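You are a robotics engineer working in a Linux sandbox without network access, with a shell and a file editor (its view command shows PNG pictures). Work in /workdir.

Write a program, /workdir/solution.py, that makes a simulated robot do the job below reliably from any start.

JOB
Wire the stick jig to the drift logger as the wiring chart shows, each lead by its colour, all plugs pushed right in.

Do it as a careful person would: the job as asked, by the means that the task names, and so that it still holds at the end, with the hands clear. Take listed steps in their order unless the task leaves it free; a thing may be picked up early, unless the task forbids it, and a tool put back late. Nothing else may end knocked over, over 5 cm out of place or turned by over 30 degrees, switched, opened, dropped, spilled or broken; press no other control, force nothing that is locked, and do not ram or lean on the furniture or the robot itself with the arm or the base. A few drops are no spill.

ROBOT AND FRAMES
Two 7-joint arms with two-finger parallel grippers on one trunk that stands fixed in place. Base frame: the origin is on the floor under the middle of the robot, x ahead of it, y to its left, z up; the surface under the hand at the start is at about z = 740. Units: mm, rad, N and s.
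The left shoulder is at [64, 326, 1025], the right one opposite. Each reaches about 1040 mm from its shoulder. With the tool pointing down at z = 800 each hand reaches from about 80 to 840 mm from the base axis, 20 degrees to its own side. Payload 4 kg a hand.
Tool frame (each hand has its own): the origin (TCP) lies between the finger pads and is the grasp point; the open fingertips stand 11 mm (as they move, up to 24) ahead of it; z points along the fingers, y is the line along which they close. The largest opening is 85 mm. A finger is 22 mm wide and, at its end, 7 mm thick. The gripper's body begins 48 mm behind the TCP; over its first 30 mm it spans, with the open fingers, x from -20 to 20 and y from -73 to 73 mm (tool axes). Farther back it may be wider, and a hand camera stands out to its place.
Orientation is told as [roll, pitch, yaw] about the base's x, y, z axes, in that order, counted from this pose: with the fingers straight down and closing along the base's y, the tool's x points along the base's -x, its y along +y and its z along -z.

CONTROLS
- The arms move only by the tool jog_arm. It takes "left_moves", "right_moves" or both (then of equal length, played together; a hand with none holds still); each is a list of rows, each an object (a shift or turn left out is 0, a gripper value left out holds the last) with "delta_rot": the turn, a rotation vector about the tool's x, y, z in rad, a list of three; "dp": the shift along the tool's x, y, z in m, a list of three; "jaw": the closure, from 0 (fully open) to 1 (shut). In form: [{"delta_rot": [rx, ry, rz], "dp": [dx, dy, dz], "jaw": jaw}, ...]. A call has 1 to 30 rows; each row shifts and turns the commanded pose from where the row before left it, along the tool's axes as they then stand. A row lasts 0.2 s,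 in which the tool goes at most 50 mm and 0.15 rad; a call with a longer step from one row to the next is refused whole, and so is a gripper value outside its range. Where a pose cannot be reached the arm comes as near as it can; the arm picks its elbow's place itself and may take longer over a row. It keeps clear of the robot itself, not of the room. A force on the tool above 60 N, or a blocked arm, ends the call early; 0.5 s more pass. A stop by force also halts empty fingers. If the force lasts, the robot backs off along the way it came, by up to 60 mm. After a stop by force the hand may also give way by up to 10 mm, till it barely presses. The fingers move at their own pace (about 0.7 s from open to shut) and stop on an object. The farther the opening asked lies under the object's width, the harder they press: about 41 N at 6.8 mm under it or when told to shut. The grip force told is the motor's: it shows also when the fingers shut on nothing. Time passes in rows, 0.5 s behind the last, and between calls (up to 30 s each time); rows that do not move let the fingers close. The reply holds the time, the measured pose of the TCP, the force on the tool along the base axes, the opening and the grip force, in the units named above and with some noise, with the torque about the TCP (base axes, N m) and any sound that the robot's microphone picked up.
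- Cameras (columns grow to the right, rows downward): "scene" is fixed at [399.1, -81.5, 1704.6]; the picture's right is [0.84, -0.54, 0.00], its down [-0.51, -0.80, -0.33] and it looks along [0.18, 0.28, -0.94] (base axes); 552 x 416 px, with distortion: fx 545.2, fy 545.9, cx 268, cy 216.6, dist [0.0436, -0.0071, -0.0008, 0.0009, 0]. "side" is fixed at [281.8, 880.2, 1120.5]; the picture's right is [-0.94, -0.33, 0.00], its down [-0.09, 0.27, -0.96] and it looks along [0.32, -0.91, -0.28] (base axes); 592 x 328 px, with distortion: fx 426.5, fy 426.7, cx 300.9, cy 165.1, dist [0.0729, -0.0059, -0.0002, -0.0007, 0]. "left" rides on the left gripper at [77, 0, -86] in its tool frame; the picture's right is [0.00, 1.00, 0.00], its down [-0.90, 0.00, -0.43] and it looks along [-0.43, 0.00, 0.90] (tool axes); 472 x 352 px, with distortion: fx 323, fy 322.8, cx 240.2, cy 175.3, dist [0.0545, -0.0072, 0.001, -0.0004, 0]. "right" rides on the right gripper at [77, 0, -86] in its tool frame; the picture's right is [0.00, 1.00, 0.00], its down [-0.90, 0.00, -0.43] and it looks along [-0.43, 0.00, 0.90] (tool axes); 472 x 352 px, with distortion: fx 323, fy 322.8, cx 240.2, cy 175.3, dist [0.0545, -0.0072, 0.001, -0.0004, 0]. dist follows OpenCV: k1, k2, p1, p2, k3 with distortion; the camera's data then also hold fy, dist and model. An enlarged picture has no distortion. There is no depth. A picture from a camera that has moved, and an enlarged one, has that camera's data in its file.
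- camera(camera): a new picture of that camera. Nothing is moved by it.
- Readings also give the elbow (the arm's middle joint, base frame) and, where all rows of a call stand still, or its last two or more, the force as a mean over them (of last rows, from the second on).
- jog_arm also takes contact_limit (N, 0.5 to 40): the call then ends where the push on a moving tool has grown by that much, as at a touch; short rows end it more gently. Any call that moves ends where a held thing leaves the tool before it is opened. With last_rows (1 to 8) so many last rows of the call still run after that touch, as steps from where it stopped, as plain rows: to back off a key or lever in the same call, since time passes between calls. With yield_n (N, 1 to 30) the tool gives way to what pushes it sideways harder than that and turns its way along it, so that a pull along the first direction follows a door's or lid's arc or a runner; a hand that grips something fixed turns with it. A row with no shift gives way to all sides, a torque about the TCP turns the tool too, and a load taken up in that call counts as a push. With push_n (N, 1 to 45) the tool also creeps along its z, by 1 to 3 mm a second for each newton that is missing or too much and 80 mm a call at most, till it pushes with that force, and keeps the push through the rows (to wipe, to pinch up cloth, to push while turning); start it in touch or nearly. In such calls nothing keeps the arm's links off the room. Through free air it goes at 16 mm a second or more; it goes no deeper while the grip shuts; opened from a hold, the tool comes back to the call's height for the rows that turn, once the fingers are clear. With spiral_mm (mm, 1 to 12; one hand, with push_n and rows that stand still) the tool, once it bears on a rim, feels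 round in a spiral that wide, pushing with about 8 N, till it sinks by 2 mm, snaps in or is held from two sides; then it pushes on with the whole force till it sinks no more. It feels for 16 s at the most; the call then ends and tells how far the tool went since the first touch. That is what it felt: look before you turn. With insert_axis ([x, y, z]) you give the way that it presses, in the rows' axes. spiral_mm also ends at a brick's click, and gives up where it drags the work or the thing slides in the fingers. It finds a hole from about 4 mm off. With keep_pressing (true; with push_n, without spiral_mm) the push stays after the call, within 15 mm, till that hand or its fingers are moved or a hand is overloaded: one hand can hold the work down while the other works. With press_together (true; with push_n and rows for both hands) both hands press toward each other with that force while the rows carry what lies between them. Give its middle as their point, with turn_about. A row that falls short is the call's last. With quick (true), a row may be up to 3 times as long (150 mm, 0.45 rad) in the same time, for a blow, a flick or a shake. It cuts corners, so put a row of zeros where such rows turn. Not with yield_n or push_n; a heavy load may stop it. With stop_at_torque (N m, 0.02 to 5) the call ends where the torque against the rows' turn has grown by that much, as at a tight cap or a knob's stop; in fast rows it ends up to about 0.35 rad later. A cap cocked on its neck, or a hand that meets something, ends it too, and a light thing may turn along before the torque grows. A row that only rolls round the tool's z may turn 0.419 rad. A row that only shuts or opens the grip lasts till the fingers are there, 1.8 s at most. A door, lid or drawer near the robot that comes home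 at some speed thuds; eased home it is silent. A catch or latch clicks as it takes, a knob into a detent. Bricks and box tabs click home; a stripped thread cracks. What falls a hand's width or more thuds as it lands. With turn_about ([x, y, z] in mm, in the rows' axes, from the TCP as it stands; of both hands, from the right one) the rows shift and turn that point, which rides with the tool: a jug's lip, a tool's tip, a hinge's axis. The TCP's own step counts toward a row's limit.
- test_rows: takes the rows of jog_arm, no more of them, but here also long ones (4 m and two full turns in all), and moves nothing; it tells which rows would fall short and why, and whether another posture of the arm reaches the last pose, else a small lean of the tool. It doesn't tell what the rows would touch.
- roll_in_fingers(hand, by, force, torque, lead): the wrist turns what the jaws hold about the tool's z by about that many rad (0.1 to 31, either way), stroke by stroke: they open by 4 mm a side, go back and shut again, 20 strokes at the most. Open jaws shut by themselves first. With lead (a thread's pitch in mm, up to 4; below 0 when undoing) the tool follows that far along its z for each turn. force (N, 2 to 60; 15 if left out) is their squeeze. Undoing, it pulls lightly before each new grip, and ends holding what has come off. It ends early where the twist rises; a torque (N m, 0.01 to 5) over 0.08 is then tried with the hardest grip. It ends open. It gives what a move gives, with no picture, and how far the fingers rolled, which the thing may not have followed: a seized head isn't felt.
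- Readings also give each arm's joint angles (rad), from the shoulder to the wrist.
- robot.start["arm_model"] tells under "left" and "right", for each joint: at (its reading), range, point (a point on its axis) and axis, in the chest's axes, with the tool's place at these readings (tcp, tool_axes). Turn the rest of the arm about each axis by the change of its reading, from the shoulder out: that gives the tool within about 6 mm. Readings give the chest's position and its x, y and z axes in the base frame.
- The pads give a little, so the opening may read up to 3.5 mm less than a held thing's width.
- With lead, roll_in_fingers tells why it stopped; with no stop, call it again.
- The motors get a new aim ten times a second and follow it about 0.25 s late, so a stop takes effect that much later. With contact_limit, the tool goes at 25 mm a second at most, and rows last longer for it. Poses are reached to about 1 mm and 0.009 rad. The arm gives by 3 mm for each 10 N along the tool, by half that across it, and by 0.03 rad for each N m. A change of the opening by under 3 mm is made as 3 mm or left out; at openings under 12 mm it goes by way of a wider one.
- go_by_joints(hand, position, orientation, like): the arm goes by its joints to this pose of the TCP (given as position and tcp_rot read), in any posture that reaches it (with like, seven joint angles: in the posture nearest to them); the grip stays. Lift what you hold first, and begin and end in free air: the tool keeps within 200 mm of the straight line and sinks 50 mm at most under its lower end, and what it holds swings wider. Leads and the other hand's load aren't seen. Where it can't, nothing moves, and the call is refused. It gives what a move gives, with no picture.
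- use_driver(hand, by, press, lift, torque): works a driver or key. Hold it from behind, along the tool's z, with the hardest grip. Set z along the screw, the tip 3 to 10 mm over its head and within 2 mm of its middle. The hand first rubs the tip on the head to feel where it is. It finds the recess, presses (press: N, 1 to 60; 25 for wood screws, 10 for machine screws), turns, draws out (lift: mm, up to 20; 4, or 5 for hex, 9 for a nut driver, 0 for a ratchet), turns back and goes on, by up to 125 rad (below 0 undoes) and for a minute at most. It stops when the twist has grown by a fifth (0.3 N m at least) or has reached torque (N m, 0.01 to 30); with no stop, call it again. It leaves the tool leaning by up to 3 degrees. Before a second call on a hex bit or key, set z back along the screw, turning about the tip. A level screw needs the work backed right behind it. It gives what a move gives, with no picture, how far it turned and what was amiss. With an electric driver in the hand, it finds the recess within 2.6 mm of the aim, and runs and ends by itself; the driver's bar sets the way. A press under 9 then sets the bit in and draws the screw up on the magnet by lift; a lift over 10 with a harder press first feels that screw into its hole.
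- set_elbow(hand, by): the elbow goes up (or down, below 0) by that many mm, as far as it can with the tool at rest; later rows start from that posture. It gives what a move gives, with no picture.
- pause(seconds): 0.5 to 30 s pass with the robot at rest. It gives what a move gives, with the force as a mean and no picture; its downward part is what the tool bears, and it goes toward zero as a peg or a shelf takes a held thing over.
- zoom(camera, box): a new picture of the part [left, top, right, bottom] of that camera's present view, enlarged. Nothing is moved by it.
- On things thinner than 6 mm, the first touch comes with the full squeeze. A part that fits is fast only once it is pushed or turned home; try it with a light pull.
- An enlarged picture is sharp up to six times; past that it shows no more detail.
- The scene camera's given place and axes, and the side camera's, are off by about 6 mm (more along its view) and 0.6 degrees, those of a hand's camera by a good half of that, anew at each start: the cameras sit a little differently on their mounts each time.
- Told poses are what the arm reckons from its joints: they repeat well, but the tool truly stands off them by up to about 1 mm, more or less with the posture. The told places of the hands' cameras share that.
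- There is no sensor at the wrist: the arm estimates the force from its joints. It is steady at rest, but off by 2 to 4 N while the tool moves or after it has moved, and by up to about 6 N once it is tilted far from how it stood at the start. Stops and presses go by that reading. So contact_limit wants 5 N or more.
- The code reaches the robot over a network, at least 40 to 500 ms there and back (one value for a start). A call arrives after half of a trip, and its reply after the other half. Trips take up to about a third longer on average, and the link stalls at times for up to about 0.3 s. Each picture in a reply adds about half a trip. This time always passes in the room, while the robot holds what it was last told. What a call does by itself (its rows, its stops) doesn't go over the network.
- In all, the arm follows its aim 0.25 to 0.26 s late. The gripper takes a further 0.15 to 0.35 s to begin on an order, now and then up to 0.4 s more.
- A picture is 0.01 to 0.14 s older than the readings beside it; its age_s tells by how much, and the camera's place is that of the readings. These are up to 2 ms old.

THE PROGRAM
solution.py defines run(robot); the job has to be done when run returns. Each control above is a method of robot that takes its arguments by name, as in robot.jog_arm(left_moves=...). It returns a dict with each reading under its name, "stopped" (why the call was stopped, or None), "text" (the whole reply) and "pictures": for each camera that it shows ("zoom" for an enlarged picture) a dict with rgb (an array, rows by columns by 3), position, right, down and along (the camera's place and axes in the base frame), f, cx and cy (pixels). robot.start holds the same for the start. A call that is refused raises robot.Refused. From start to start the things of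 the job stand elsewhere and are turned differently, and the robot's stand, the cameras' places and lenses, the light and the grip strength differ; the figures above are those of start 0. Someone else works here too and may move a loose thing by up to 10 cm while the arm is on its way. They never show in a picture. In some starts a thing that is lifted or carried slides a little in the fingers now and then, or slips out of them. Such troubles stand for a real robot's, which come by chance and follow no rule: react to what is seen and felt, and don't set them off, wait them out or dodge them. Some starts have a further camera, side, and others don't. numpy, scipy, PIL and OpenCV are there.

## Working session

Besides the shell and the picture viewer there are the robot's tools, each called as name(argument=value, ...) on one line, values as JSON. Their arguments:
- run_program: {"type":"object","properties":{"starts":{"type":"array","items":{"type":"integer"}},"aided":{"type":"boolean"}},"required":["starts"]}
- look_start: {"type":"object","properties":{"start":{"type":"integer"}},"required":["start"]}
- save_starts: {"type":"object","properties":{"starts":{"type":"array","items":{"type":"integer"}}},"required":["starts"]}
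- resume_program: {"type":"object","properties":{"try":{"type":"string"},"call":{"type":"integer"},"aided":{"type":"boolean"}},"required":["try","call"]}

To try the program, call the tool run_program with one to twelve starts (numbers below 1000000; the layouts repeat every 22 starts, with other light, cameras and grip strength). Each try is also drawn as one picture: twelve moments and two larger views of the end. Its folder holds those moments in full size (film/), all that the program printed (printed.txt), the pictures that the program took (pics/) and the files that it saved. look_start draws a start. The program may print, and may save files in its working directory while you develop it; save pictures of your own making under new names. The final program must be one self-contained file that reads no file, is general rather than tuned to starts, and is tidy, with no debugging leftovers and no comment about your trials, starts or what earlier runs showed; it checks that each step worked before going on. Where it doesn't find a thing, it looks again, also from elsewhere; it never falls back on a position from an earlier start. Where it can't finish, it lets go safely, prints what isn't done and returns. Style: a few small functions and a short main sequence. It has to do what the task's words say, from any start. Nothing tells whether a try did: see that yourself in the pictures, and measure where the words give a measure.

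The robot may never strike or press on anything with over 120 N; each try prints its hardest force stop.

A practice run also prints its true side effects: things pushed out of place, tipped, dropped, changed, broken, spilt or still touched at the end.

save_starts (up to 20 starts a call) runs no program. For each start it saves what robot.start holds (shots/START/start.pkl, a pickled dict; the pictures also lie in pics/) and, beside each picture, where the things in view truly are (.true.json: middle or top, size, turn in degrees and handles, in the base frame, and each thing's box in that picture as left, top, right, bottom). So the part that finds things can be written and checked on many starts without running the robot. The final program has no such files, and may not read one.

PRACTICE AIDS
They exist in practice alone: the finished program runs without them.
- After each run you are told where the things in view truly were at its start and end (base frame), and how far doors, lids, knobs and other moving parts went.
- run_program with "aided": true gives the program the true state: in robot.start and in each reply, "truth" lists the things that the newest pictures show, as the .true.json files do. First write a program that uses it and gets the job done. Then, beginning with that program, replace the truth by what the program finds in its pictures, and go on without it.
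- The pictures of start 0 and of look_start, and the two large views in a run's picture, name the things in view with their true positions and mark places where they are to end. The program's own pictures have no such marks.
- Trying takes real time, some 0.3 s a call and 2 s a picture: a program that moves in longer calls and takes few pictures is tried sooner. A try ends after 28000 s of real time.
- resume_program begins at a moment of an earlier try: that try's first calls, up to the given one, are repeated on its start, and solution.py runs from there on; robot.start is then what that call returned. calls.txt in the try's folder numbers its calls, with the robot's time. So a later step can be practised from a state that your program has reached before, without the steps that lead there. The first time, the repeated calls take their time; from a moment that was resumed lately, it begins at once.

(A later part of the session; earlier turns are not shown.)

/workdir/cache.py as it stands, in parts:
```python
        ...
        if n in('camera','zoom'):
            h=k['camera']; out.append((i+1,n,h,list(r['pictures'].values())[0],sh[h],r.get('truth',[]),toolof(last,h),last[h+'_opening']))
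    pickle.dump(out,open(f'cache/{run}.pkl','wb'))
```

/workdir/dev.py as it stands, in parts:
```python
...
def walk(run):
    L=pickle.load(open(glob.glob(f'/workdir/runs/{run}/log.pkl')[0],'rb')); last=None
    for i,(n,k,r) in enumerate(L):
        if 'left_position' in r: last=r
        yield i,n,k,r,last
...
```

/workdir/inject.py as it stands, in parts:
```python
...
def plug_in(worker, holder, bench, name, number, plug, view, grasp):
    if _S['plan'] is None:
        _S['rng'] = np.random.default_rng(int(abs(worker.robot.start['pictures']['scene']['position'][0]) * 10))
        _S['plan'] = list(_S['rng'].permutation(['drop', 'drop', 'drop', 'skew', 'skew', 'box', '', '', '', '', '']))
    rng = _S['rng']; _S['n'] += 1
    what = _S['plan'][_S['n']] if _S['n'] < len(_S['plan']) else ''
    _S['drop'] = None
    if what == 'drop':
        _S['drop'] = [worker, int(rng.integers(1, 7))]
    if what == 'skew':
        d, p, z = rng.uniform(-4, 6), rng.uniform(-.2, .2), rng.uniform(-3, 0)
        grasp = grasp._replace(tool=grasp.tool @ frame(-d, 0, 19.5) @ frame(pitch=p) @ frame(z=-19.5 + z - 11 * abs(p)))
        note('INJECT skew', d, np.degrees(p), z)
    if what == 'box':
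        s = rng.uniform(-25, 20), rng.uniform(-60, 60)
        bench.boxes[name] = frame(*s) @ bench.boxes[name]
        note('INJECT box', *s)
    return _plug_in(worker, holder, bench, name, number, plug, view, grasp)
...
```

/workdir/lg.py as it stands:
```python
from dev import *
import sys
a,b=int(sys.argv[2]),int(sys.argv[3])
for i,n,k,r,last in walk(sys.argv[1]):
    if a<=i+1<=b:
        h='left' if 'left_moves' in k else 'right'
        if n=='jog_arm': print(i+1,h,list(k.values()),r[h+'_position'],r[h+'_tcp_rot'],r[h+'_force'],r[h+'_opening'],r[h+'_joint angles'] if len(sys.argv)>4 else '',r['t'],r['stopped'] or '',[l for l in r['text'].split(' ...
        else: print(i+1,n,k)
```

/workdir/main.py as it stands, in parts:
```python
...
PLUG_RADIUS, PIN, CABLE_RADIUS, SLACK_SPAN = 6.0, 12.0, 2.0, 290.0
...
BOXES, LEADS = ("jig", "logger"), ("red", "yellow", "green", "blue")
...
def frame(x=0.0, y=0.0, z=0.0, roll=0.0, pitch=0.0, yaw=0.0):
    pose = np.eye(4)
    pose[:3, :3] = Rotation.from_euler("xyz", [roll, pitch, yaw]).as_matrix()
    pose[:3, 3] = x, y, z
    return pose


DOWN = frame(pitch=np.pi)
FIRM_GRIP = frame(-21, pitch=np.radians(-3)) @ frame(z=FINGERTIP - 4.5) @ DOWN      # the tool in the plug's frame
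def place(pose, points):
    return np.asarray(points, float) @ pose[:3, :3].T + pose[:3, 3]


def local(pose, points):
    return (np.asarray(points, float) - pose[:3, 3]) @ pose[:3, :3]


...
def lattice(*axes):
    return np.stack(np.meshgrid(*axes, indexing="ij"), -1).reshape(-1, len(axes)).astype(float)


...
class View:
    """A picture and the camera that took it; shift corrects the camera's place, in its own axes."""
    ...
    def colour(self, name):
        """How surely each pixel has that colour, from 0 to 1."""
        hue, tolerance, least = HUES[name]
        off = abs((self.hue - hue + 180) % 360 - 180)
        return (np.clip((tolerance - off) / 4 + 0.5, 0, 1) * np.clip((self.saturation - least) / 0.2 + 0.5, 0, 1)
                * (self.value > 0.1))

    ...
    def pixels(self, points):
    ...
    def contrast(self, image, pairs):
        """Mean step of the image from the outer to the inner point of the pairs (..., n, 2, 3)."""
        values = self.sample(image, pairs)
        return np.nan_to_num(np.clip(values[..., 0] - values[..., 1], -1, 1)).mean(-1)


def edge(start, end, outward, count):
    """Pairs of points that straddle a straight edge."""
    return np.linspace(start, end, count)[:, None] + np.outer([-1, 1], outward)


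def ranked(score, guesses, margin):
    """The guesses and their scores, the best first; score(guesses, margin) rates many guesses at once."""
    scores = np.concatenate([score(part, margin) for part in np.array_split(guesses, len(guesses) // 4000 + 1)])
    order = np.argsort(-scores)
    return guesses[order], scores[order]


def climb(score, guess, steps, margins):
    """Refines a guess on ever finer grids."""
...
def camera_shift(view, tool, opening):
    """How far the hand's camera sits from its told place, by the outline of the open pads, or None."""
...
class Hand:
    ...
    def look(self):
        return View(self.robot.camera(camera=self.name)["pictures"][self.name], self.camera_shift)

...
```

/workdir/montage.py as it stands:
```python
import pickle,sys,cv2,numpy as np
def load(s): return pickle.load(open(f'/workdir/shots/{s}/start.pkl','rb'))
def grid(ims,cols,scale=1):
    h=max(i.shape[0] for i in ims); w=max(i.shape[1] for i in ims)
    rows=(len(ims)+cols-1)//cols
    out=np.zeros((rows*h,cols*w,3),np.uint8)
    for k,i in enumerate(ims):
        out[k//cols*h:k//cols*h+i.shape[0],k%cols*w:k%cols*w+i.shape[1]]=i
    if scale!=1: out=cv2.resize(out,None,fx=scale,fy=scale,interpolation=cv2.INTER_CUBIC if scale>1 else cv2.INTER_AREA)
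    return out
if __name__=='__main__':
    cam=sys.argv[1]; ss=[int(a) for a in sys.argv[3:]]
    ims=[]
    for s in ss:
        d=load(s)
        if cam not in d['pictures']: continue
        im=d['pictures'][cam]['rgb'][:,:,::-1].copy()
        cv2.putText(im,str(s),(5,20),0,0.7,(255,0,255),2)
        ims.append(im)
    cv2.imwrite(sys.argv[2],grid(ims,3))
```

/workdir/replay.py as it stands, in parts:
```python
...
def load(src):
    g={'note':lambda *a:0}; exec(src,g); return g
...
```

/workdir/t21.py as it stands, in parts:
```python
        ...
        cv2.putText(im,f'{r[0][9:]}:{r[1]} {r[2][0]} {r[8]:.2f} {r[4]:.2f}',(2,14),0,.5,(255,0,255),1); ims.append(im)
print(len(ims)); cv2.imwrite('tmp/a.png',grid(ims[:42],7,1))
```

```bash
cd /workdir && cat dev.py | head -50; cat > t31.py <<'E'
from dev import *
import sys
ims=[]
for run in sys.argv[1:]:
    notes=open(f'runs/{run}/notes.txt').read().split('\n')
    sk=[(int(l.split()[0]),l.split()[3:]) for l in notes if 'INJECT skew' in l]
    first=True
    for i,n,k,r,last in walk(run):
        if n=='zoom':
            tag=[s for c,s in sk if 0<i+1-c<20]
            if tag or first:
                first=False if not tag else first
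                im=r['pictures']['zoom']['rgb'][:,:,::-1].copy(); im=cv2.resize(im,(428,320))
                cv2.putText(im,run[9:]+':'+str(i+1)+' '+(' '.join(tag[0]) if tag else 'plain'),(3,16),0,.6,(255,0,255),2); ims.append(im)
print(len(ims), r and 0)
cv2.imwrite('tmp/a.png',grid(ims,3,1))
E
python t31.py 029_start303 029_start304 029_start305
```

```text
import pickle,glob,numpy as np,cv2
np.set_printoptions(precision=2,suppress=True,linewidth=170)
exec(''.join(open(f).read() for f in sorted(glob.glob('/workdir/src/[a-y]_*.py'))),globals())
def note(*a): print("   ",*["%.2f"%x if isinstance(x,(float,np.floating)) else x for x in a]) if VERB else 0
VERB=0
from montage import grid,load
def toolof(r,h): return frame(*r[h+'_position'],*r[h+'_tcp_rot'])@DOWN
def walk(run):
    L=pickle.load(open(glob.glob(f'/workdir/runs/{run}/log.pkl')[0],'rb')); last=None
    for i,(n,k,r) in enumerate(L):
        if 'left_position' in r: last=r
        yield i,n,k,r,last
def draw(v,pts,im=None,c=(255,0,255),sc=1):
    im=cv2.resize((v.rgb[:,:,::-1]*255).astype(np.uint8),None,fx=sc,fy=sc) if im is None else im
    for q in v.pixels(np.reshape(pts,(-1,3))).T:
        if abs(q).max()<5000: cv2.circle(im,(int((q[1]+.5)*sc),int((q[0]+.5)*sc)),1,c,-1)
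    return im
def cached(pat='*'):
    for f in sorted(glob.glob(f'/workdir/cache/{pat}.pkl')):
        for e in pickle.load(open(f,'rb')): yield (f.split('/')[-1][:-4],)+e
9 0
```

View /workdir/tmp/a.png

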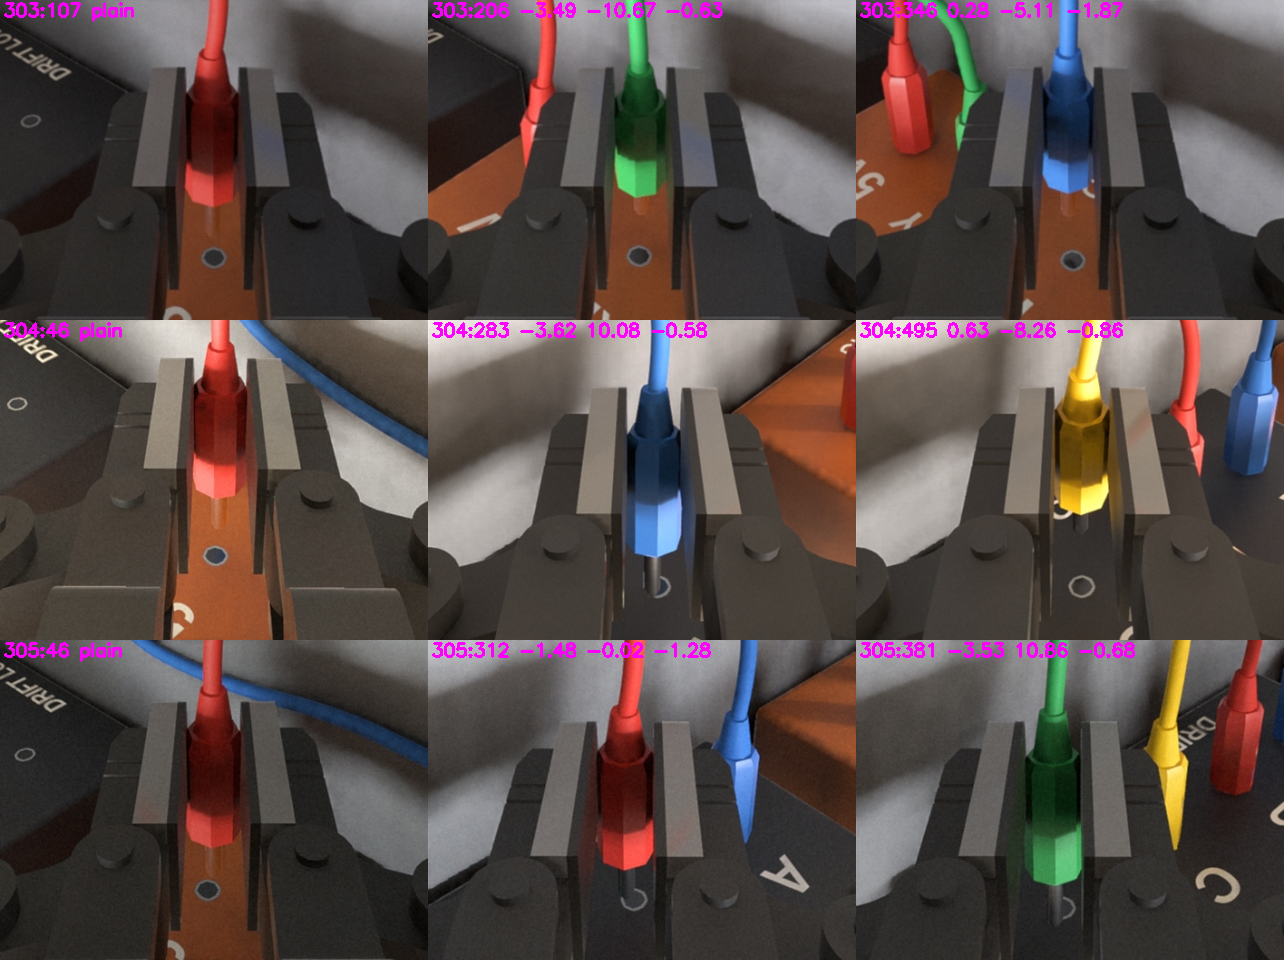

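```bash
cd /workdir && ls runs/*/log.pkl | sed 's/_start.*//' | uniq -c | tail -14; cat > t32.py <<'E'
import pickle,glob,re,numpy as np
np.set_printoptions(precision=2,suppress=True,linewidth=170)
exec(open('main.py').read())
out=[]
for f in sorted(glob.glob('runs/02[2-69]*/log.pkl')):
    L=pickle.load(open(f,'rb')); notes=open(f.replace('log.pkl','notes.txt')).read().split('\n')
    sk=[(int(l.split()[0]),list(map(float,l.split()[3:]))) for l in notes if 'INJECT skew' in l]
    shifts={}; last=None; lasth={}
    for i,(n,k,r) in enumerate(L):
        if 'left_position' in r: last=r
        if n=='camera' and k['camera'] not in shifts:
            h=k['camera']; tool=frame(*last[h+'_position'],*last[h+'_tcp_rot'])@DOWN
            s=camera_shift(View(r['pictures'][h],np.zeros(3)),tool,last[h+'_opening'])
            if s is not None: shifts[h]=s
        if n=='zoom':
            h=k['camera']; tool=frame(*last[h+'_position'],*last[h+'_tcp_rot'])@DOWN
            P=[t for t in r.get('truth',[]) if t['name'].endswith('plug')]
            if not P: continue
            t=min(P,key=lambda t:np.linalg.norm(np.array(t['centre'])-place(tool,(0,0,19))))
            tag=[s for c,s in sk if 0<i+1-c<20]
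            out.append(dict(run=f.split('/')[1],call=i+1,hand=h,tool=tool,pic=r['pictures']['zoom'],shift=shifts[h],truth=t,tag=tag[0] if tag else None,opening=last[h+'_opening']))
pickle.dump(out,open('cache/zooms.pk','wb'))
print(len(out),out[0]['truth'],out[0]['pic']['rgb'].shape)
D=np.array([local(o['tool']@np.linalg.inv(FIRM_GRIP),o['truth']['centre']) for o in out])
m=np.array([o['tag'] is None for o in out])
print(D[m].mean(0),D[m].std(0),D[m].min(0),D[m].max(0))
for o,d in zip(out,D):
    if o['tag'] or abs(d-np.median(D,0)).max()>2: print(o['run'],o['call'],o['hand'],d,o['tag'],o['opening'])
E
time python t32.py
```

```text
      1 runs/009
      1 runs/010
      1 runs/011
      1 runs/013
      1 runs/014
      3 runs/016
      9 runs/017
      1 runs/018
     12 runs/022
     10 runs/023
     10 runs/024
      6 runs/025
      6 runs/026
      8 runs/029
432 {'name': 'red plug', 'centre': [651.0, 79.0, 773.0], 'size': [12.0, 12.0, 49.0], 'yaw': 88.0, 'tilt': 90, 'foot_top_z': [764.0, 781.0]} (351, 472, 3)
[-11.02   0.08   0.07] [1.06 0.55 0.71] [-14.16  -1.44  -2.34] [-7.77  2.11  2.58]
022_start67 105 left [-8.9  -0.26  0.38] None 11.5
022_start68 358 right [-9.51  2.11  0.76] None 12.0
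022_start79 75 left [-13.46   0.06   0.02] None 12.0
022_start80 207 right [-8.36 -1.09  0.4 ] None 12.0
022_start84 185 right [-8.56 -0.88 -0.93] None 12.1
023_start103 221 right [-8.84  0.01  1.11] None 11.5
023_start69 140 left [-13.05   0.04   0.36] None 12.0
023_start69 291 right [-12.34   0.15  -2.34] None 12.0
023_start71 199 right [-8.89 -0.03 -0.7 ] None 12.0
023_start83 65 left [-13.26  -0.64  -0.88] None 11.9
023_start83 129 left [-13.79  -0.55  -0.05] None 11.9
023_start86 78 left [-14.04   0.18   0.5 ] None 11.5
023_start92 77 left [-7.85 -0.08  0.91] None 11.6
024_start125 291 right [-14.16   1.36  -0.64] None 12.0
024_start72 220 right [-9.02  0.96 -0.66] None 12.2
025_start108 307 right [-13.37   0.05   0.45] None 12.0
025_start109 283 right [-13.68  -0.02   0.93] None 12.0
025_start88 116 left [-8.59  0.13 -0.61] None 11.9
025_start88 242 right [-7.77 -0.22  0.17] None 11.9
026_start131 215 right [-8.93 -0.36  0.47] None 12.1
026_start193 228 right [-8.5   0.23  0.81] None 12.0
026_start215 217 right [-8.8   0.33 -0.2 ] None 12.0
029_start301 159 left [-7.98 -0.07 -2.24] [-3.09, -4.15, -0.63] 12.0
029_start301 339 right [-11.23  -0.01  -1.78] [1.03, 3.18, -2.38] 12.0
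029_start302 80 left [-5.61 -0.01  0.07] [-3.61, -1.52, -0.57] 12.0
029_start302 275 right [-6.12 -0.86 -5.86] [-3.09, -10.92, -1.41] 11.6
029_start302 366 right [-7.89 -0.65  0.98] None 12.0
029_start303 206 left [-7.47  0.55 -3.96] [-3.49, -10.67, -0.63] 12.1
029_start303 346 left [-10.31   0.56  -3.72] [0.28, -5.11, -1.87] 11.7
029_start304 283 right [-7.26 -0.62  0.98] [-3.62, 10.08, -0.58] 12.0
029_start304 352 right [-11.07  -0.26   2.2 ] None 12.0
029_start304 495 right [-11.9   -0.82  -3.76] [0.63, -8.26, -0.86] 12.0
029_start305 312 right [-10.19   1.31  -1.47] [-1.48, -0.02, -1.28] 12.1
029_start305 381 right [-7.28  0.99  0.58] [-3.53, 10.86, -0.68] 12.1
029_start306 60 left [-8.37  0.37  0.61] None 11.7
029_start306 198 left [-11.15   0.38  -0.65] [0.85, 0.61, -0.25] 11.7
029_start306 244 right [-7.43 -0.08 -0.02] [-3.5, 10.63, -2.19] 12.1
029_start306 312 right [-11.59   0.31   2.58] None 11.7
029_start307 228 left [-15.62  -0.27  -0.54] [5.52, -3.1, -0.01] 11.5
029_start307 311 left [-8.57  0.23 -1.11] None 11.9
029_start307 434 right [-15.34  -0.27  -1.79] [4.49, 10.04, -0.42] 11.9
real	0m16.642s
user	0m12.932s
sys	0m2.893s
```

```bash
cd /workdir && cat > t33.py <<'E'
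import pickle,numpy as np,sys
from multiprocessing import Pool
np.set_printoptions(precision=1,suppress=True,linewidth=170)
exec(open('main.py').read())
from montage import grid
Z=pickle.load(open('cache/zooms.pk','rb'))
def held_outline(margin):
    """Edge pairs of a plug as the camera sees it between the fingers: the top of its front, its shoulders and its boot."""
    half=np.concatenate([edge((0,0.7,5.9),(0,3.5,4.9),(margin,0,0),6),
                         edge((-26,4.6,-3.9),(-26,5.3,-2.8),np.array([-1,0.3,0])*margin,3),
                         edge((-31,3.7,0),(-36,2.9,0),(0,margin,0),3)])
    return np.concatenate([half,half*(1,-1,1)])
def fit(o,free_z=0):
    v=View(o['pic'],o['shift']); colour=o['truth']['name'].split()[0]
    image=v.colour(colour); nominal=o['tool']@np.linalg.inv(FIRM_GRIP)
    def poses(g): return [nominal@frame(-21+x,y,z,pitch=p)@frame(21) for x,y,z,p in g]
    def score(g,margin):
        P=held_outline(margin)
        return v.contrast(image,np.array([place(p,P) for p in poses(g)]))
    g=ranked(score,lattice(np.arange(-9,9.1,1),[0],[0],np.radians(np.arange(-24,25,3))),1.0)[0][0]
    g,q=climb(score,g,(1,1,free_z,0.06),(1.0,0.5,0.25))
    pose=poses([g])[0]
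    return g,q,local(nominal,place(pose,(PIN,0,0)))-(PIN,0,0),pose,v
def f(o): return fit(o)[:3]
if __name__=='__main__':
    with Pool(8) as p: R=p.map(f,Z)
    pickle.dump(R,open('tmp/fit.pk','wb'))
    G=np.array([r[0] for r in R])*(1,1,1,57.3); Q=np.array([r[1] for r in R]); T=np.array([r[2] for r in R])
    D=np.array([local(o['tool']@np.linalg.inv(FIRM_GRIP),o['truth']['centre']) for o in Z])+(11,0,0)
    m=np.array([o['tag'] is None for o in Z])
    print('G',G[m].mean(0),G[m].std(0),G[m].min(0),G[m].max(0)); print('Q',np.percentile(Q,[0,1,5,50]).round(2).tolist())
    for c in LEADS:
        for h in('left','right'):
            k=m&np.array([o['truth']['name'].startswith(c) and o['hand']==h for o in Z]); print(c,h,G[k].mean(0),G[k].std(0))
    for o,g,q,d,t in zip(Z,G,Q,D,T):
        if o['tag'] or abs(g[3]-np.median(G[:,3]))>6 or q<.6: print(o['run'],o['call'],o['hand'][0],o['truth']['name'][:3],g,'%.2f'%q,'true',d,o['tag'],o['truth']['tilt'])
    ims=[]
    for o in Z[::37]:
        g,q,t,pose,v=fit(o); im=cv2.resize(o['pic']['rgb'][:,:,::-1],None,fx=2,fy=2)
        for p in v.pixels(place(pose,held_outline(.5)).reshape(-1,3)).T: cv2.circle(im,(int((p[1]+.5)*2),int((p[0]+.5)*2)),1,(255,255,255),-1)
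        c=int(v.pixels(pose[:3,3])[1]*2); ims.append(im[40:560,c-100:c+100])
    cv2.imwrite('tmp/a.png',grid(ims,6,1))
E
nproc; time python t33.py
```

```text
2
G [1.2 0.1 0.  7.4] [1.6 0.6 0.  4. ] [ -7.2  -1.8   0.  -21.1] [ 6.9  1.7  0.  20.8]
Q [0.28, 0.38, 0.5, 0.69]
red left [1.5 0.1 0.  8.9] [0.9 0.5 0.  0.9]
red right [1.1 0.2 0.  6.7] [1.3 0.7 0.  2. ]
yellow left [1.1 0.1 0.  8. ] [0.8 0.5 0.  1.1]
yellow right [0.2 0.2 0.  4.6] [2.  0.8 0.  5.8]
green left [1.3 0.  0.  8.7] [1.1 0.4 0.  1.2]
green right [0.6 0.2 0.  4.4] [2.3 0.8 0.  7.1]
blue left [1.9 0.1 0.  9.7] [1.  0.5 0.  1.2]
blue right [2.3 0.1 0.  7.3] [1.9 0.8 0.  4.3]
022_start68 42 l red [1.5 0.7 0.  8.6] 0.58 true [ 0.3 -0.4  0.3] None 90
022_start68 156 l yel [2.1 0.6 0.  7.4] 0.56 true [ 1.1  0.3 -0.3] None 90
022_start68 222 l yel [1.8 0.3 0.  7.1] 0.54 true [ 0.  -0.1  0.8] None 90
022_start68 255 l yel [0.3 0.4 0.  7.8] 0.48 true [-0.3 -0.2 -0. ] None 90
022_start68 288 l yel [1.2 0.9 0.  8. ] 0.57 true [-0.7  0.3  0.5] None 90
022_start68 327 r blu [1.7 0.2 0.  8.1] 0.55 true [1.1 1.5 0.1] None 90
022_start70 42 l red [1.8 0.6 0.  8.6] 0.59 true [-0.3  0.1 -0.9] None 90
022_start70 79 l gre [0.6 0.2 0.  9.4] 0.59 true [-1.2  0.1 -0.8] None 90
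022_start70 242 r blu [ 6.7  0.8  0.  16.9] 0.42 true [1.2 0.2 0.4] None 91
022_start70 274 r red [-1.6  1.1  0.  -0.6] 0.54 true [-0.1 -0.6 -0. ] None 89
022_start73 207 r blu [-0.7  0.9  0.   0.6] 0.49 true [1.7 0.7 0.3] None 90
022_start75 272 r yel [ 0.9 -0.   0.   6.3] 0.59 true [ 0.4 -0.3 -0.1] None 90
022_start77 146 l yel [ 1.2 -0.7  0.   7.6] 0.52 true [0.2 0.  0.6] None 90
022_start77 179 l yel [ 0.8 -0.7  0.   9.6] 0.59 true [ 0.2  0.2 -0.8] None 90
022_start77 219 r blu [ 0.2 -1.8  0.  -1.5] 0.38 true [-0.  -0.   0.8] None 90
022_start77 289 r yel [ 0.4 -1.1  0.   5.7] 0.60 true [-1.4  0.2 -0.4] None 90
022_start77 322 r yel [-2.2 -0.8  0.  -3.6] 0.37 true [-1.9 -0.2  0.4] None 90
022_start78 209 r blu [2.4 0.7 0.  7.5] 0.59 true [0.5 0.1 0.3] None 90
022_start79 304 r gre [ -7.2   1.7   0.  -21.1] 0.44 true [-0.  -0.   0.8] None 90
022_start80 207 r blu [4.  1.  0.  8.4] 0.50 true [ 2.6 -1.1  0.4] None 90
022_start80 277 r yel [-2.8  1.2  0.  -4.2] 0.50 true [-0.2 -1.   0.8] None 90
022_start80 313 r gre [ -4.6   1.3   0.  -14.4] 0.49 true [ 0.4 -0.5  0.3] None 90
022_start81 177 l yel [ 1.2 -0.1  0.   7.8] 0.58 true [-1.   0.2 -0.3] None 90
022_start81 210 l yel [0.1 0.4 0.  8.2] 0.54 true [-1.7  0.5 -1.3] None 91
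022_start81 243 l yel [1.2 0.3 0.  8.3] 0.53 true [-1.2  0.6 -0.7] None 90
022_start81 277 l yel [1.5 0.1 0.  8.3] 0.57 true [-0.9  0.  -0.1] None 90
022_start81 310 l yel [2.  0.5 0.  7.5] 0.58 true [-0.1  0.7 -0.3] None 90
022_start81 343 l yel [3.  0.4 0.  6.6] 0.57 true [-0.4  1.   1. ] None 90
022_start81 376 l yel [0.7 0.3 0.  7.5] 0.56 true [-1.9  0.6  0.4] None 90
022_start81 409 l yel [2.  0.7 0.  8.6] 0.56 true [ 0.1  0.7 -0.2] None 89
022_start81 443 l yel [0.8 0.7 0.  8.4] 0.56 true [-1.7  1.2 -0.4] None 90
022_start81 476 l yel [2.2 0.  0.  8.2] 0.58 true [-0.3  0.4  0.1] None 90
022_start81 509 l yel [1.4 0.3 0.  9.5] 0.54 true [-0.4  0.7 -1.3] None 90
022_start82 89 l gre [0.3 0.  0.  9. ] 0.58 true [1.2 0.4 0.3] None 90
022_start84 185 r blu [2.5 1.3 0.  8. ] 0.50 true [ 2.4 -0.9 -0.9] None 90
022_start84 257 r yel [ -6.4   1.6   0.  -18.8] 0.51 true [ 0.2 -0.9 -1. ] None 89
023_start103 221 r blu [5.9 0.3 0.  6.7] 0.46 true [2.2 0.  1.1] None 90
023_start104 218 r blu [ 6.9  0.3  0.  20.8] 0.37 true [ 0.7 -0.3 -0.1] None 90
023_start66 42 l red [2.1 0.1 0.  8. ] 0.60 true [ 0.9  0.6 -0.3] None 90
023_start66 203 r blu [2.2 0.8 0.  8.9] 0.51 true [ 0.2  0.5 -0.8] None 90
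023_start66 283 r yel [ 4.4  0.1  0.  14.9] 0.51 true [-0.1  0.4  0.1] None 90
023_start69 182 r blu [1.4 1.2 0.  9.4] 0.55 true [ 0.2 -0.5 -1.1] None 90
023_start69 216 r red [-3.3  1.   0.  -0.9] 0.40 true [-1.4  0.4 -1.7] None 90
023_start71 199 r blu [ 2.  -0.6  0.   8. ] 0.56 true [ 2.1 -0.  -0.7] None 90
023_start83 267 r red [ 2.  -0.1  0.   4.6] 0.60 true [ 0.2 -0.1  0.1] None 91
023_start85 42 l red [0.1 0.6 0.  9.8] 0.57 true [-0.9  1.5 -0.4] None 90
023_start85 125 l blu [ 1.8  0.6  0.  10.3] 0.56 true [-0.6  0.8  0.8] None 90
023_start86 228 r blu [ 0.7 -0.8  0.   8.9] 0.58 true [-0.7 -0.  -0.6] None 90
023_start87 42 l red [0.4 0.8 0.  9.1] 0.52 true [-0.4  0.4 -0.1] None 90
023_start87 77 l gre [0.9 0.7 0.  8.4] 0.55 true [-0.7 -0.4  0.6] None 90
023_start92 140 l blu [ 1.4 -0.2  0.  11.6] 0.57 true [ 0.8  0.1 -0.5] None 90
023_start92 173 l yel [ 0.5 -0.1  0.   8.1] 0.56 true [-0.4 -0.4  0.3] None 90
024_start102 160 l yel [ 2.6 -0.6  0.   8.2] 0.53 true [ 0.7  0.1 -0.8] None 90
024_start102 288 r yel [1.3 0.4 0.  7.5] 0.58 true [-1.5  1.1 -0.1] None 90
024_start105 135 l blu [ 0.6  0.6  0.  10.7] 0.56 true [-0.7  0.4  0.3] None 90
024_start105 170 l yel [0.4 0.4 0.  8.5] 0.49 true [-1.   0.1  0.2] None 90
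024_start105 212 r blu [-3.3  1.2  0.  -5.6] 0.51 true [0.7 0.4 0. ] None 90
024_start105 254 r red [-2.3  0.8  0.   3.8] 0.40 true [ 0.1 -0.  -1.2] None 90
024_start105 306 r yel [ -4.9   0.    0.  -16.7] 0.28 true [ 0.1 -0.5  0.7] None 90
024_start105 344 r gre [ -4.2   1.    0.  -12. ] 0.49 true [-0.4 -0.4  0.8] None 90
024_start106 185 r blu [1.2 1.  0.  7.5] 0.58 true [ 1.2 -0.6 -0.5] None 89
024_start106 257 r yel [-1.6  1.2  0.   4. ] 0.59 true [-1.1 -0.1 -0.1] None 90
024_start125 238 r blu [ 2.3 -0.5  0.   7.8] 0.59 true [1.  0.6 0.3] None 90
024_start127 164 l yel [ 0.7 -0.7  0.   8.8] 0.57 true [ 1.2  0.2 -1.2] None 90
024_start127 206 r blu [ 3.5 -0.6  0.  10.2] 0.60 true [ 1.8 -1.4 -0.2] None 90
024_start127 248 r red [ 2.3 -0.1  0.   6.5] 0.51 true [ 0.6 -0.9 -0.3] None 90
024_start149 273 r red [1.5 0.8 0.  7.9] 0.53 true [ 0.9 -0.  -0.8] None 90
024_start72 220 r blu [ 3.5 -0.7  0.  13.7] 0.43 true [ 2.   1.  -0.7] None 87
024_start72 306 r yel [ 2.1 -0.8  0.   9. ] 0.54 true [1.5 0.5 0.4] None 90
025_start100 218 r blu [3.  0.4 0.  9.5] 0.60 true [ 1.  -0.2 -0.5] None 90
025_start114 242 r blu [ 3.6 -0.8  0.   5.5] 0.53 true [ 1.  -0.6 -0.2] None 90
025_start171 275 r blu [ 3.2 -0.9  0.   8.5] 0.59 true [ 0.3 -0.1  0.7] None 90
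025_start88 78 l gre [ 1.2  0.1  0.  10.3] 0.59 true [ 0.5 -0.9 -0.6] None 90
025_start88 116 l blu [ 2.   0.1  0.  11.6] 0.59 true [ 2.4  0.1 -0.6] None 90
025_start88 315 r gre [ -6.5   1.6   0.  -16.8] 0.49 true [-0.2 -0.1 -0.1] None 90
026_start112 199 r blu [3.4 1.4 0.  5.6] 0.42 true [ 1.7 -0.2  0.4] None 89
026_start112 268 r yel [1.6 1.3 0.  1.2] 0.74 true [ 0.3 -0.8  0.6] None 92
026_start130 95 l gre [0.3 0.3 0.  9.2] 0.59 true [ 0.8  0.6 -1.3] None 90
026_start131 215 r blu [ 1.6 -1.6  0.  -1.9] 0.43 true [ 2.1 -0.4  0.5] None 91
026_start131 318 r gre [ -3.8  -0.2   0.  -11. ] 0.31 true [-0.3 -0.6 -0.6] None 90
026_start136 156 l blu [1.1 0.5 0.  9. ] 0.55 true [-1.4  0.5  0.8] None 90
026_start136 229 r blu [ 1.6  1.2  0.  10.8] 0.59 true [ 1.2  0.4 -1.1] None 90
026_start136 301 r yel [-1.5  0.8  0.  -0.8] 0.56 true [-0.   0.7  0.7] None 91
026_start136 336 r gre [-0.7  0.8  0.  -4.6] 0.54 true [1.9 0.5 1.2] None 91
026_start193 228 r blu [ 6.6 -0.1  0.   9.6] 0.53 true [2.5 0.2 0.8] None 89
029_start301 46 l red [ 0.8 -0.3  0.   8.3] 0.59 true [-1.  -0.2 -0.7] None 90
029_start301 159 l yel [ 2.8 -0.2  0.  13. ] 0.69 true [ 3.  -0.1 -2.2] [-3.09, -4.15, -0.63] 87
029_start301 217 r blu [ 3.1 -0.4  0.   8.3] 0.60 true [1.1 0.1 0. ] None 90
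029_start301 339 r gre [-0.4 -0.3  0.   8. ] 0.73 true [-0.2 -0.  -1.8] [1.03, 3.18, -2.38] 93
029_start302 46 l red [1.1 0.1 0.  8.4] 0.59 true [ 0.1 -0.5  0.2] None 90
029_start302 80 l gre [5.4 0.  0.  9.3] 0.59 true [ 5.4 -0.   0.1] [-3.61, -1.52, -0.57] 89
029_start302 275 r blu [-6.8  0.7  0.  -7.4] 0.39 true [ 4.9 -0.9 -5.9] [-3.09, -10.92, -1.41] 82
029_start302 366 r blu [4.4 0.9 0.  7.5] 0.53 true [ 3.1 -0.7  1. ] None 90
029_start303 206 l gre [-7.2  1.6  0.  -8.8] 0.40 true [ 3.5  0.6 -4. ] [-3.49, -10.67, -0.63] 82
029_start303 346 l blu [-1.3  0.7  0.  17.3] 0.72 true [ 0.7  0.6 -3.7] [0.28, -5.11, -1.87] 86
029_start304 205 l blu [ 1.9  0.4  0.  10.9] 0.51 true [ 0.  -0.2 -1.3] None 90
029_start304 239 l yel [0.8 0.3 0.  8.7] 0.56 true [-1.2 -0.5  0.1] None 90
029_start304 283 r blu [5.8 0.8 0.  3. ] 0.65 true [ 3.7 -0.6  1. ] [-3.62, 10.08, -0.58] 97
029_start304 352 r blu [1.2 1.6 0.  0.5] 0.50 true [-0.1 -0.3  2.2] None 96
029_start304 495 r yel [-0.3  0.9  0.  16.5] 0.56 true [-0.9 -0.8 -3.8] [0.63, -8.26, -0.86] 83
029_start304 613 r yel [-4.5  0.6  0.  -8.3] 0.34 true [-1.3 -0.1 -0.8] None 91
029_start305 312 r red [ 1.2 -0.3  0.   8.3] 0.65 true [ 0.8  1.3 -1.5] [-1.48, -0.02, -1.28] 90
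029_start305 381 r gre [ 2.4 -0.5  0.  -1.1] 0.73 true [3.7 1.  0.6] [-3.53, 10.86, -0.68] 98
029_start306 162 l blu [ 1.7 -1.   0.   6.2] 0.55 true [ 0.9 -0.2  0.1] None 90
029_start306 198 l yel [ 0.2 -1.1  0.   8. ] 0.61 true [-0.2  0.4 -0.6] [0.85, 0.61, -0.25] 90
029_start306 244 r blu [ 3.8 -1.   0.   1.8] 0.62 true [ 3.6 -0.1 -0. ] [-3.5, 10.63, -2.19] 98
029_start306 312 r blu [ 1.7 -0.7  0.  -1.6] 0.62 true [-0.6  0.3  2.6] None 97
029_start307 228 l yel [-4.8 -0.2  0.  10.3] 0.71 true [-4.6 -0.3 -0.5] [5.52, -3.1, -0.01] 88
029_start307 434 r yel [-4.9 -0.3  0.   3.4] 0.64 true [-4.3 -0.3 -1.8] [4.49, 10.04, -0.42] 98
029_start308 236 l yel [ 1.3 -0.4  0.   7.6] 0.50 true [ 1.  -0.   0.9] None 90
real	0m14.128s
user	0m25.810s
sys	0m0.622s
```

View /workdir/tmp/a.png

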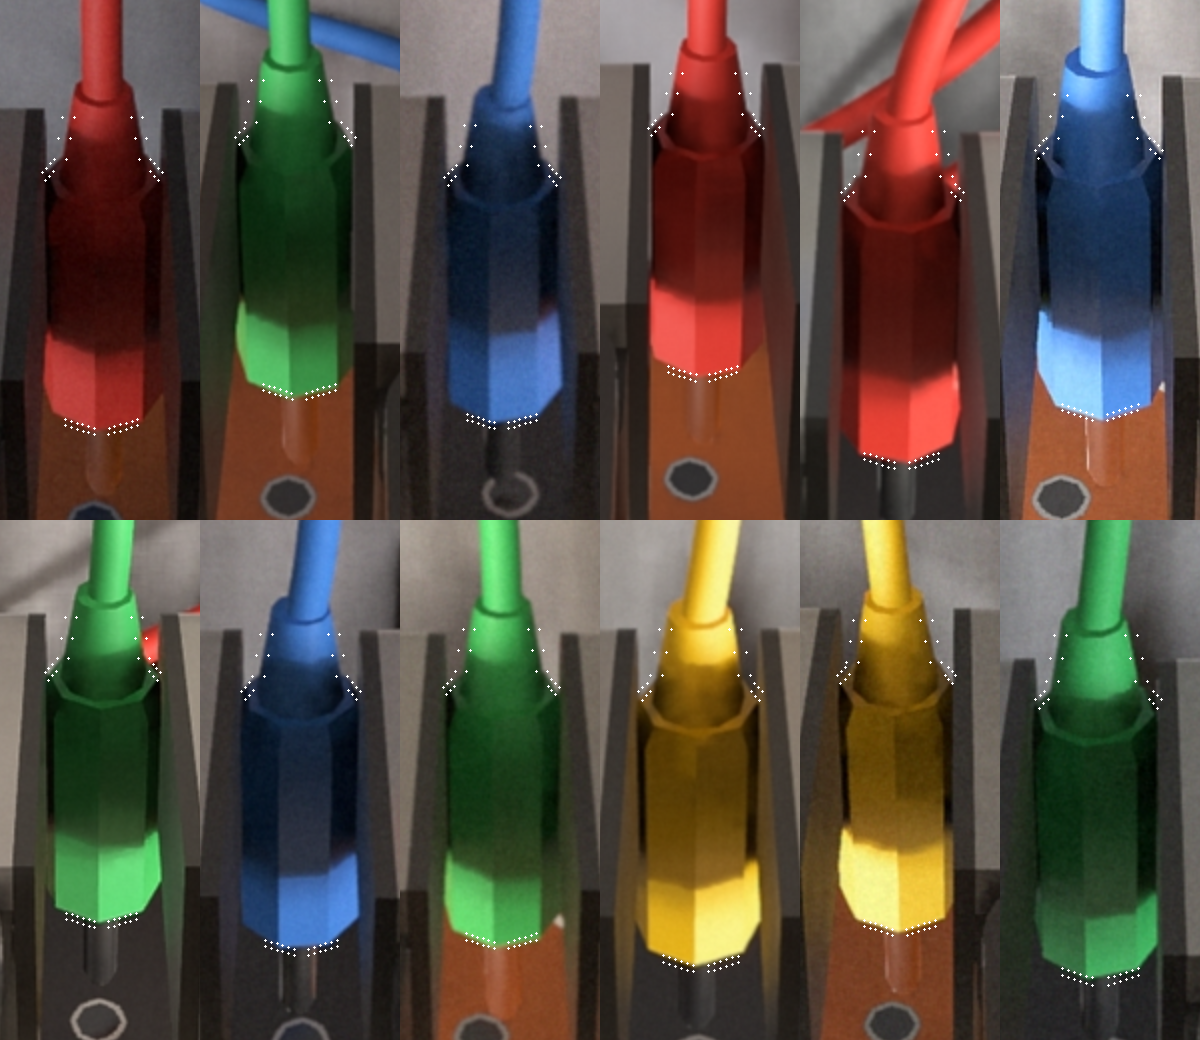

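```bash
cd /workdir && cat > t34.py <<'E'
import glob,re
for f in sorted(glob.glob('runs/02[2-69]*/notes.txt')):
    L=[l.split() for l in open(f) if re.search('pin_depth|push_home|INJECT skew|find_socket|missed',l)]
    cur=[]
    for l in L:
        if l[1]=='find_socket': cur=[c for c in cur if c=='SKEW']; continue
        if l[1]=='INJECT': cur=['SKEW']; continue
        if l[1]=='pin_depth': cur.append(l[2]); continue
        if len([c for c in cur if c!='SKEW'])>2 or 'SKEW' in cur or l[-1]!='True': print(f.split('/')[1],l[0],cur,l[1:3])
        cur=[]
E
python t34.py; grep -c "push_home" runs/02[2-69]*/notes.txt | awk -F: '{s+=$2} END{print s}'; cat runs/029_start304/printed.txt | cut -c1-80; python lg.py 029_start304 284 322 | cut -c1-150
```

```text
029_start301 171 ['SKEW', '-3.66', '1.08'] ['push_home', 'True']
029_start301 367 ['SKEW', '4.09', '4.09', '8.65'] ['push_home', 'True']
029_start302 91 ['SKEW', '-4.70', '2.92'] ['push_home', 'True']
029_start302 316 ['SKEW', '-5.57', '19.75', '23.91'] ['push_home', 'False']
029_start302 472 ['0.27', '7.06', '7.43'] ['push_home', 'True']
029_start302 517 ['-0.42', '7.31', '7.77'] ['push_home', 'True']
029_start303 244 ['SKEW', '-1.66', '23.22', '23.87'] ['push_home', 'False']
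029_start303 383 ['SKEW', '0.65', '9.09', '22.22'] ['push_home', 'False']
029_start303 602 ['0.71', '8.47', '7.95'] ['push_home', 'True']
029_start303 646 ['1.37', '8.93', '9.13'] ['push_home', 'True']
029_start304 321 ['SKEW', '-5.09', '-0.46', '17.46'] ['push_home', 'False']
029_start304 398 ['2.34', '5.44', '5.63'] ['push_home', 'False']
029_start304 530 ['SKEW', '-0.87', '5.97', '18.90'] ['push_home', 'False']
029_start305 325 ['SKEW', '-1.16', '6.59'] ['push_home', 'True']
029_start305 413 ['SKEW', '-2.91', '3.51', '18.51'] ['push_home', 'False']
029_start306 211 ['SKEW', '-0.05', '7.13'] ['push_home', 'True']
029_start306 281 ['SKEW', '-3.06', '15.61', '16.41'] ['push_home', 'False']
029_start306 336 ['-0.53', '4.32', '7.41'] ['push_home', 'True']
029_start307 256 ['SKEW', '4.63', '4.63', '7.31'] ['push_home', 'False']
029_start307 464 ['SKEW', '5.50', '5.50', '9.13'] ['push_home', 'True']
69
All four leads are wired as the chart shows.
672 calls; 118 dropped; 163 dropped; 471 dropped; 542 something is in way of fin
284 right [1] [660.8, -13.5, 787.9] [0.733, -0.026, -0.029] [-0.9, 1.0, 0.4] 12.0  494.6  ["right joints allow a turn about the tool's z of: [6.283, -
285 right [10, 9] [661.5, -13.1, 788.5] [0.735, -0.031, -0.033] [0.1, 1.2, -0.3] 12.0  496.9 stopped in row 7 (right hand): the force on the tool chan
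286 right [3, 10, 4, [-0.9991142730531881, 0.00034627968282531464, 0.042077897663503214]] [666.6, -10.2, 782.5] [0.738, -0.021, -0.01] [-0.2, 0.8, -0.
287 right [3, 10, 7, [-0.9997645092466704, -0.010075337376329374, 0.019220135991135655]] [680.0, -4.9, 780.7] [0.738, -0.011, 0.0] [-5.2, -0.3, -2.2] 
288 right [2] [683.6, -3.7, 779.8] [0.74, -0.011, -0.004] [-11.0, 0.5, -2.5] 12.0  526.5  ["right joints allow a turn about the tool's z of: [6.283, -
289 right [2] [684.2, -3.7, 779.6] [0.74, -0.017, -0.012] [-20.6, -2.6, 2.2] 12.0  527.7  ["right joints allow a turn about the tool's z of: [6.283, -
290 right [1] [684.7, -4.2, 779.6] [0.74, -0.016, -0.009] [-21.6, -1.7, 0.9] 12.0  528.8  ["right joints allow a turn about the tool's z of: [6.283, -
291 right [1] [684.7, -4.2, 779.7] [0.74, -0.016, -0.009] [-21.4, -0.2, 1.4] 12.0  529.8  ["right joints allow a turn about the tool's z of: [6.283, -
292 right [2] [684.6, -5.1, 780.6] [0.74, -0.014, -0.002] [-5.4, 4.4, -1.1] 12.0  531.1  ["right joints allow a turn about the tool's z of: [6.283, -0
293 right [1] [684.6, -5.4, 780.8] [0.74, -0.016, -0.003] [-4.1, 3.7, -1.5] 12.0  532.1  ["right joints allow a turn about the tool's z of: [6.283, -0
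294 right [1] [684.7, -5.4, 780.8] [0.74, -0.016, -0.005] [-4.0, 3.0, -0.3] 12.0  533.2  ["right joints allow a turn about the tool's z of: [6.283, -0
295 right [1] [684.7, -5.5, 780.9] [0.74, -0.016, -0.004] [-2.3, 2.8, -0.5] 12.0  534.2  ["right joints allow a turn about the tool's z of: [6.283, -0
296 right [1] [684.8, -5.2, 781.1] [0.738, -0.019, -0.005] [-0.9, 2.5, 2.4] 16.3  536.9  ["right joints allow a turn about the tool's z of: [6.283, -0
297 right [1] [684.9, -5.1, 780.4] [0.738, -0.021, -0.007] [-1.2, 1.7, 2.8] 16.3  537.9  ["right joints allow a turn about the tool's z of: [6.283, -0
298 right [1] [684.7, -5.8, 779.5] [0.738, -0.023, -0.004] [-2.2, 0.4, 1.8] 11.5  539.4  ["right joints allow a turn about the tool's z of: [6.283, -0
299 right [3] [685.1, -5.7, 779.4] [0.736, -0.024, -0.009] [-18.9, -4.2, 5.4] 11.5  540.9  ["right joints allow a turn about the tool's z of: [6.283, 
300 right [1] [685.0, -5.7, 779.4] [0.736, -0.023, -0.009] [-22.1, -3.5, 3.8] 11.5  541.9  ["right joints allow a turn about the tool's z of: [6.283, 
301 right [1] [685.3, -6.1, 779.5] [0.738, -0.022, -0.004] [-23.3, -2.5, 3.0] 11.5  543.0  ["right joints allow a turn about the tool's z of: [6.283, 
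302 right [1] [686.1, -6.6, 779.5] [0.738, -0.019, 0.0] [-24.1, -1.6, 2.0] 11.5  544.0  ["right joints allow a turn about the tool's z of: [6.283, -0.
303 right [1] [686.1, -6.7, 779.4] [0.738, -0.019, 0.0] [-24.9, -1.3, 1.7] 11.5  545.1  ["right joints allow a turn about the tool's z of: [6.283, -0.
304 right [1] [686.9, -7.4, 779.9] [0.74, -0.015, 0.005] [-23.7, -0.8, -0.3] 11.5  546.1  ["right joints allow a turn about the tool's z of: [6.283, -
305 right [1] [687.0, -7.5, 779.9] [0.738, -0.018, 0.005] [-26.6, -1.3, 1.0] 11.5  547.2  ["right joints allow a turn about the tool's z of: [6.283, -
306 right [3] [686.9, -8.9, 781.3] [0.738, -0.016, 0.009] [-7.7, 5.4, -3.2] 11.5  548.6  ["right joints allow a turn about the tool's z of: [6.283, -0
307 right [1] [687.0, -9.2, 781.5] [0.737, -0.012, 0.005] [-5.2, 3.6, -0.9] 11.5  549.6  ["right joints allow a turn about the tool's z of: [6.283, -0
308 right [1] [687.0, -9.1, 781.5] [0.736, -0.016, 0.003] [-3.7, 2.4, -0.4] 11.5  550.7  ["right joints allow a turn about the tool's z of: [6.283, -0
309 right [1] [686.9, -9.1, 781.5] [0.737, -0.016, 0.0] [-2.0, 2.3, -0.7] 11.5  551.7  ["right joints allow a turn about the tool's z of: [6.283, -0.5
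310 right [1] [687.4, -8.4, 782.6] [0.736, -0.019, -0.002] [-2.8, 2.8, 0.2] 16.3  553.3  ["right joints allow a turn about the tool's z of: [6.283, -0
311 right [1] [686.9, -7.6, 780.6] [0.736, -0.019, 0.0] [2.4, 2.1, 0.7] 16.8  555.1  ["right joints allow a turn about the tool's z of: [6.283, -0.524
312 right [1] [686.0, -6.7, 781.0] [0.736, -0.019, 0.0] [2.5, 1.9, 0.0] 0.0  556.5  ["right joints allow a turn about the tool's z of: [6.283, -0.524]
313 right [4] [687.9, -6.7, 780.9] [0.737, -0.024, -0.01] [-18.5, -4.7, 5.8] 0.0  558.2  ["right joints allow a turn about the tool's z of: [6.283, -0
314 right [2] [690.7, -8.1, 781.2] [0.736, -0.021, -0.011] [-23.5, -6.7, 4.8] 0.0  559.4  ["right joints allow a turn about the tool's z of: [6.283, -
315 right [2] [691.0, -8.5, 781.2] [0.737, -0.019, -0.003] [-23.8, -4.0, 1.1] 0.0  560.7  ["right joints allow a turn about the tool's z of: [6.283, -
316 right [3] [690.7, -9.2, 781.4] [0.736, -0.017, 0.002] [-6.4, 4.9, -2.8] 0.0  562.1  ["right joints allow a turn about the tool's z of: [6.283, -0.
317 right [1] [690.8, -9.2, 781.4] [0.736, -0.017, 0.0] [-4.5, 4.0, -1.8] 0.0  563.2  ["right joints allow a turn about the tool's z of: [6.283, -0.34
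318 right [1] [690.9, -9.3, 781.4] [0.737, -0.019, 0.0] [-4.5, 1.8, -0.5] 0.0  564.2  ["right joints allow a turn about the tool's z of: [6.283, -0.34
319 right [1] [690.9, -9.6, 781.7] [0.737, -0.019, 0.0] [-1.1, 2.8, -1.0] 0.0  565.3  ["right joints allow a turn about the tool's z of: [6.283, -0.34
320 right [1] [690.8, -11.3, 780.3] [0.733, -0.016, 0.005] [-2.3, 0.6, -0.4] 21.6  567.1  ["right joints allow a turn about the tool's z of: [6.283, -
321 right [5] [691.9, -57.9, 834.6] [0.737, -0.019, 0.0] [1.2, 2.5, -1.1] 22.1  568.9  ["right joints allow a turn about the tool's z of: [6.283, -0.5
322 left [8] [722.1, 19.5, 855.0] [0.728, 0.0, -2.538] [0.6, 0.5, 1.5] 0.0  571.4  ["left joints allow a turn about the tool's z of: [4.712, -3.142]"]
```

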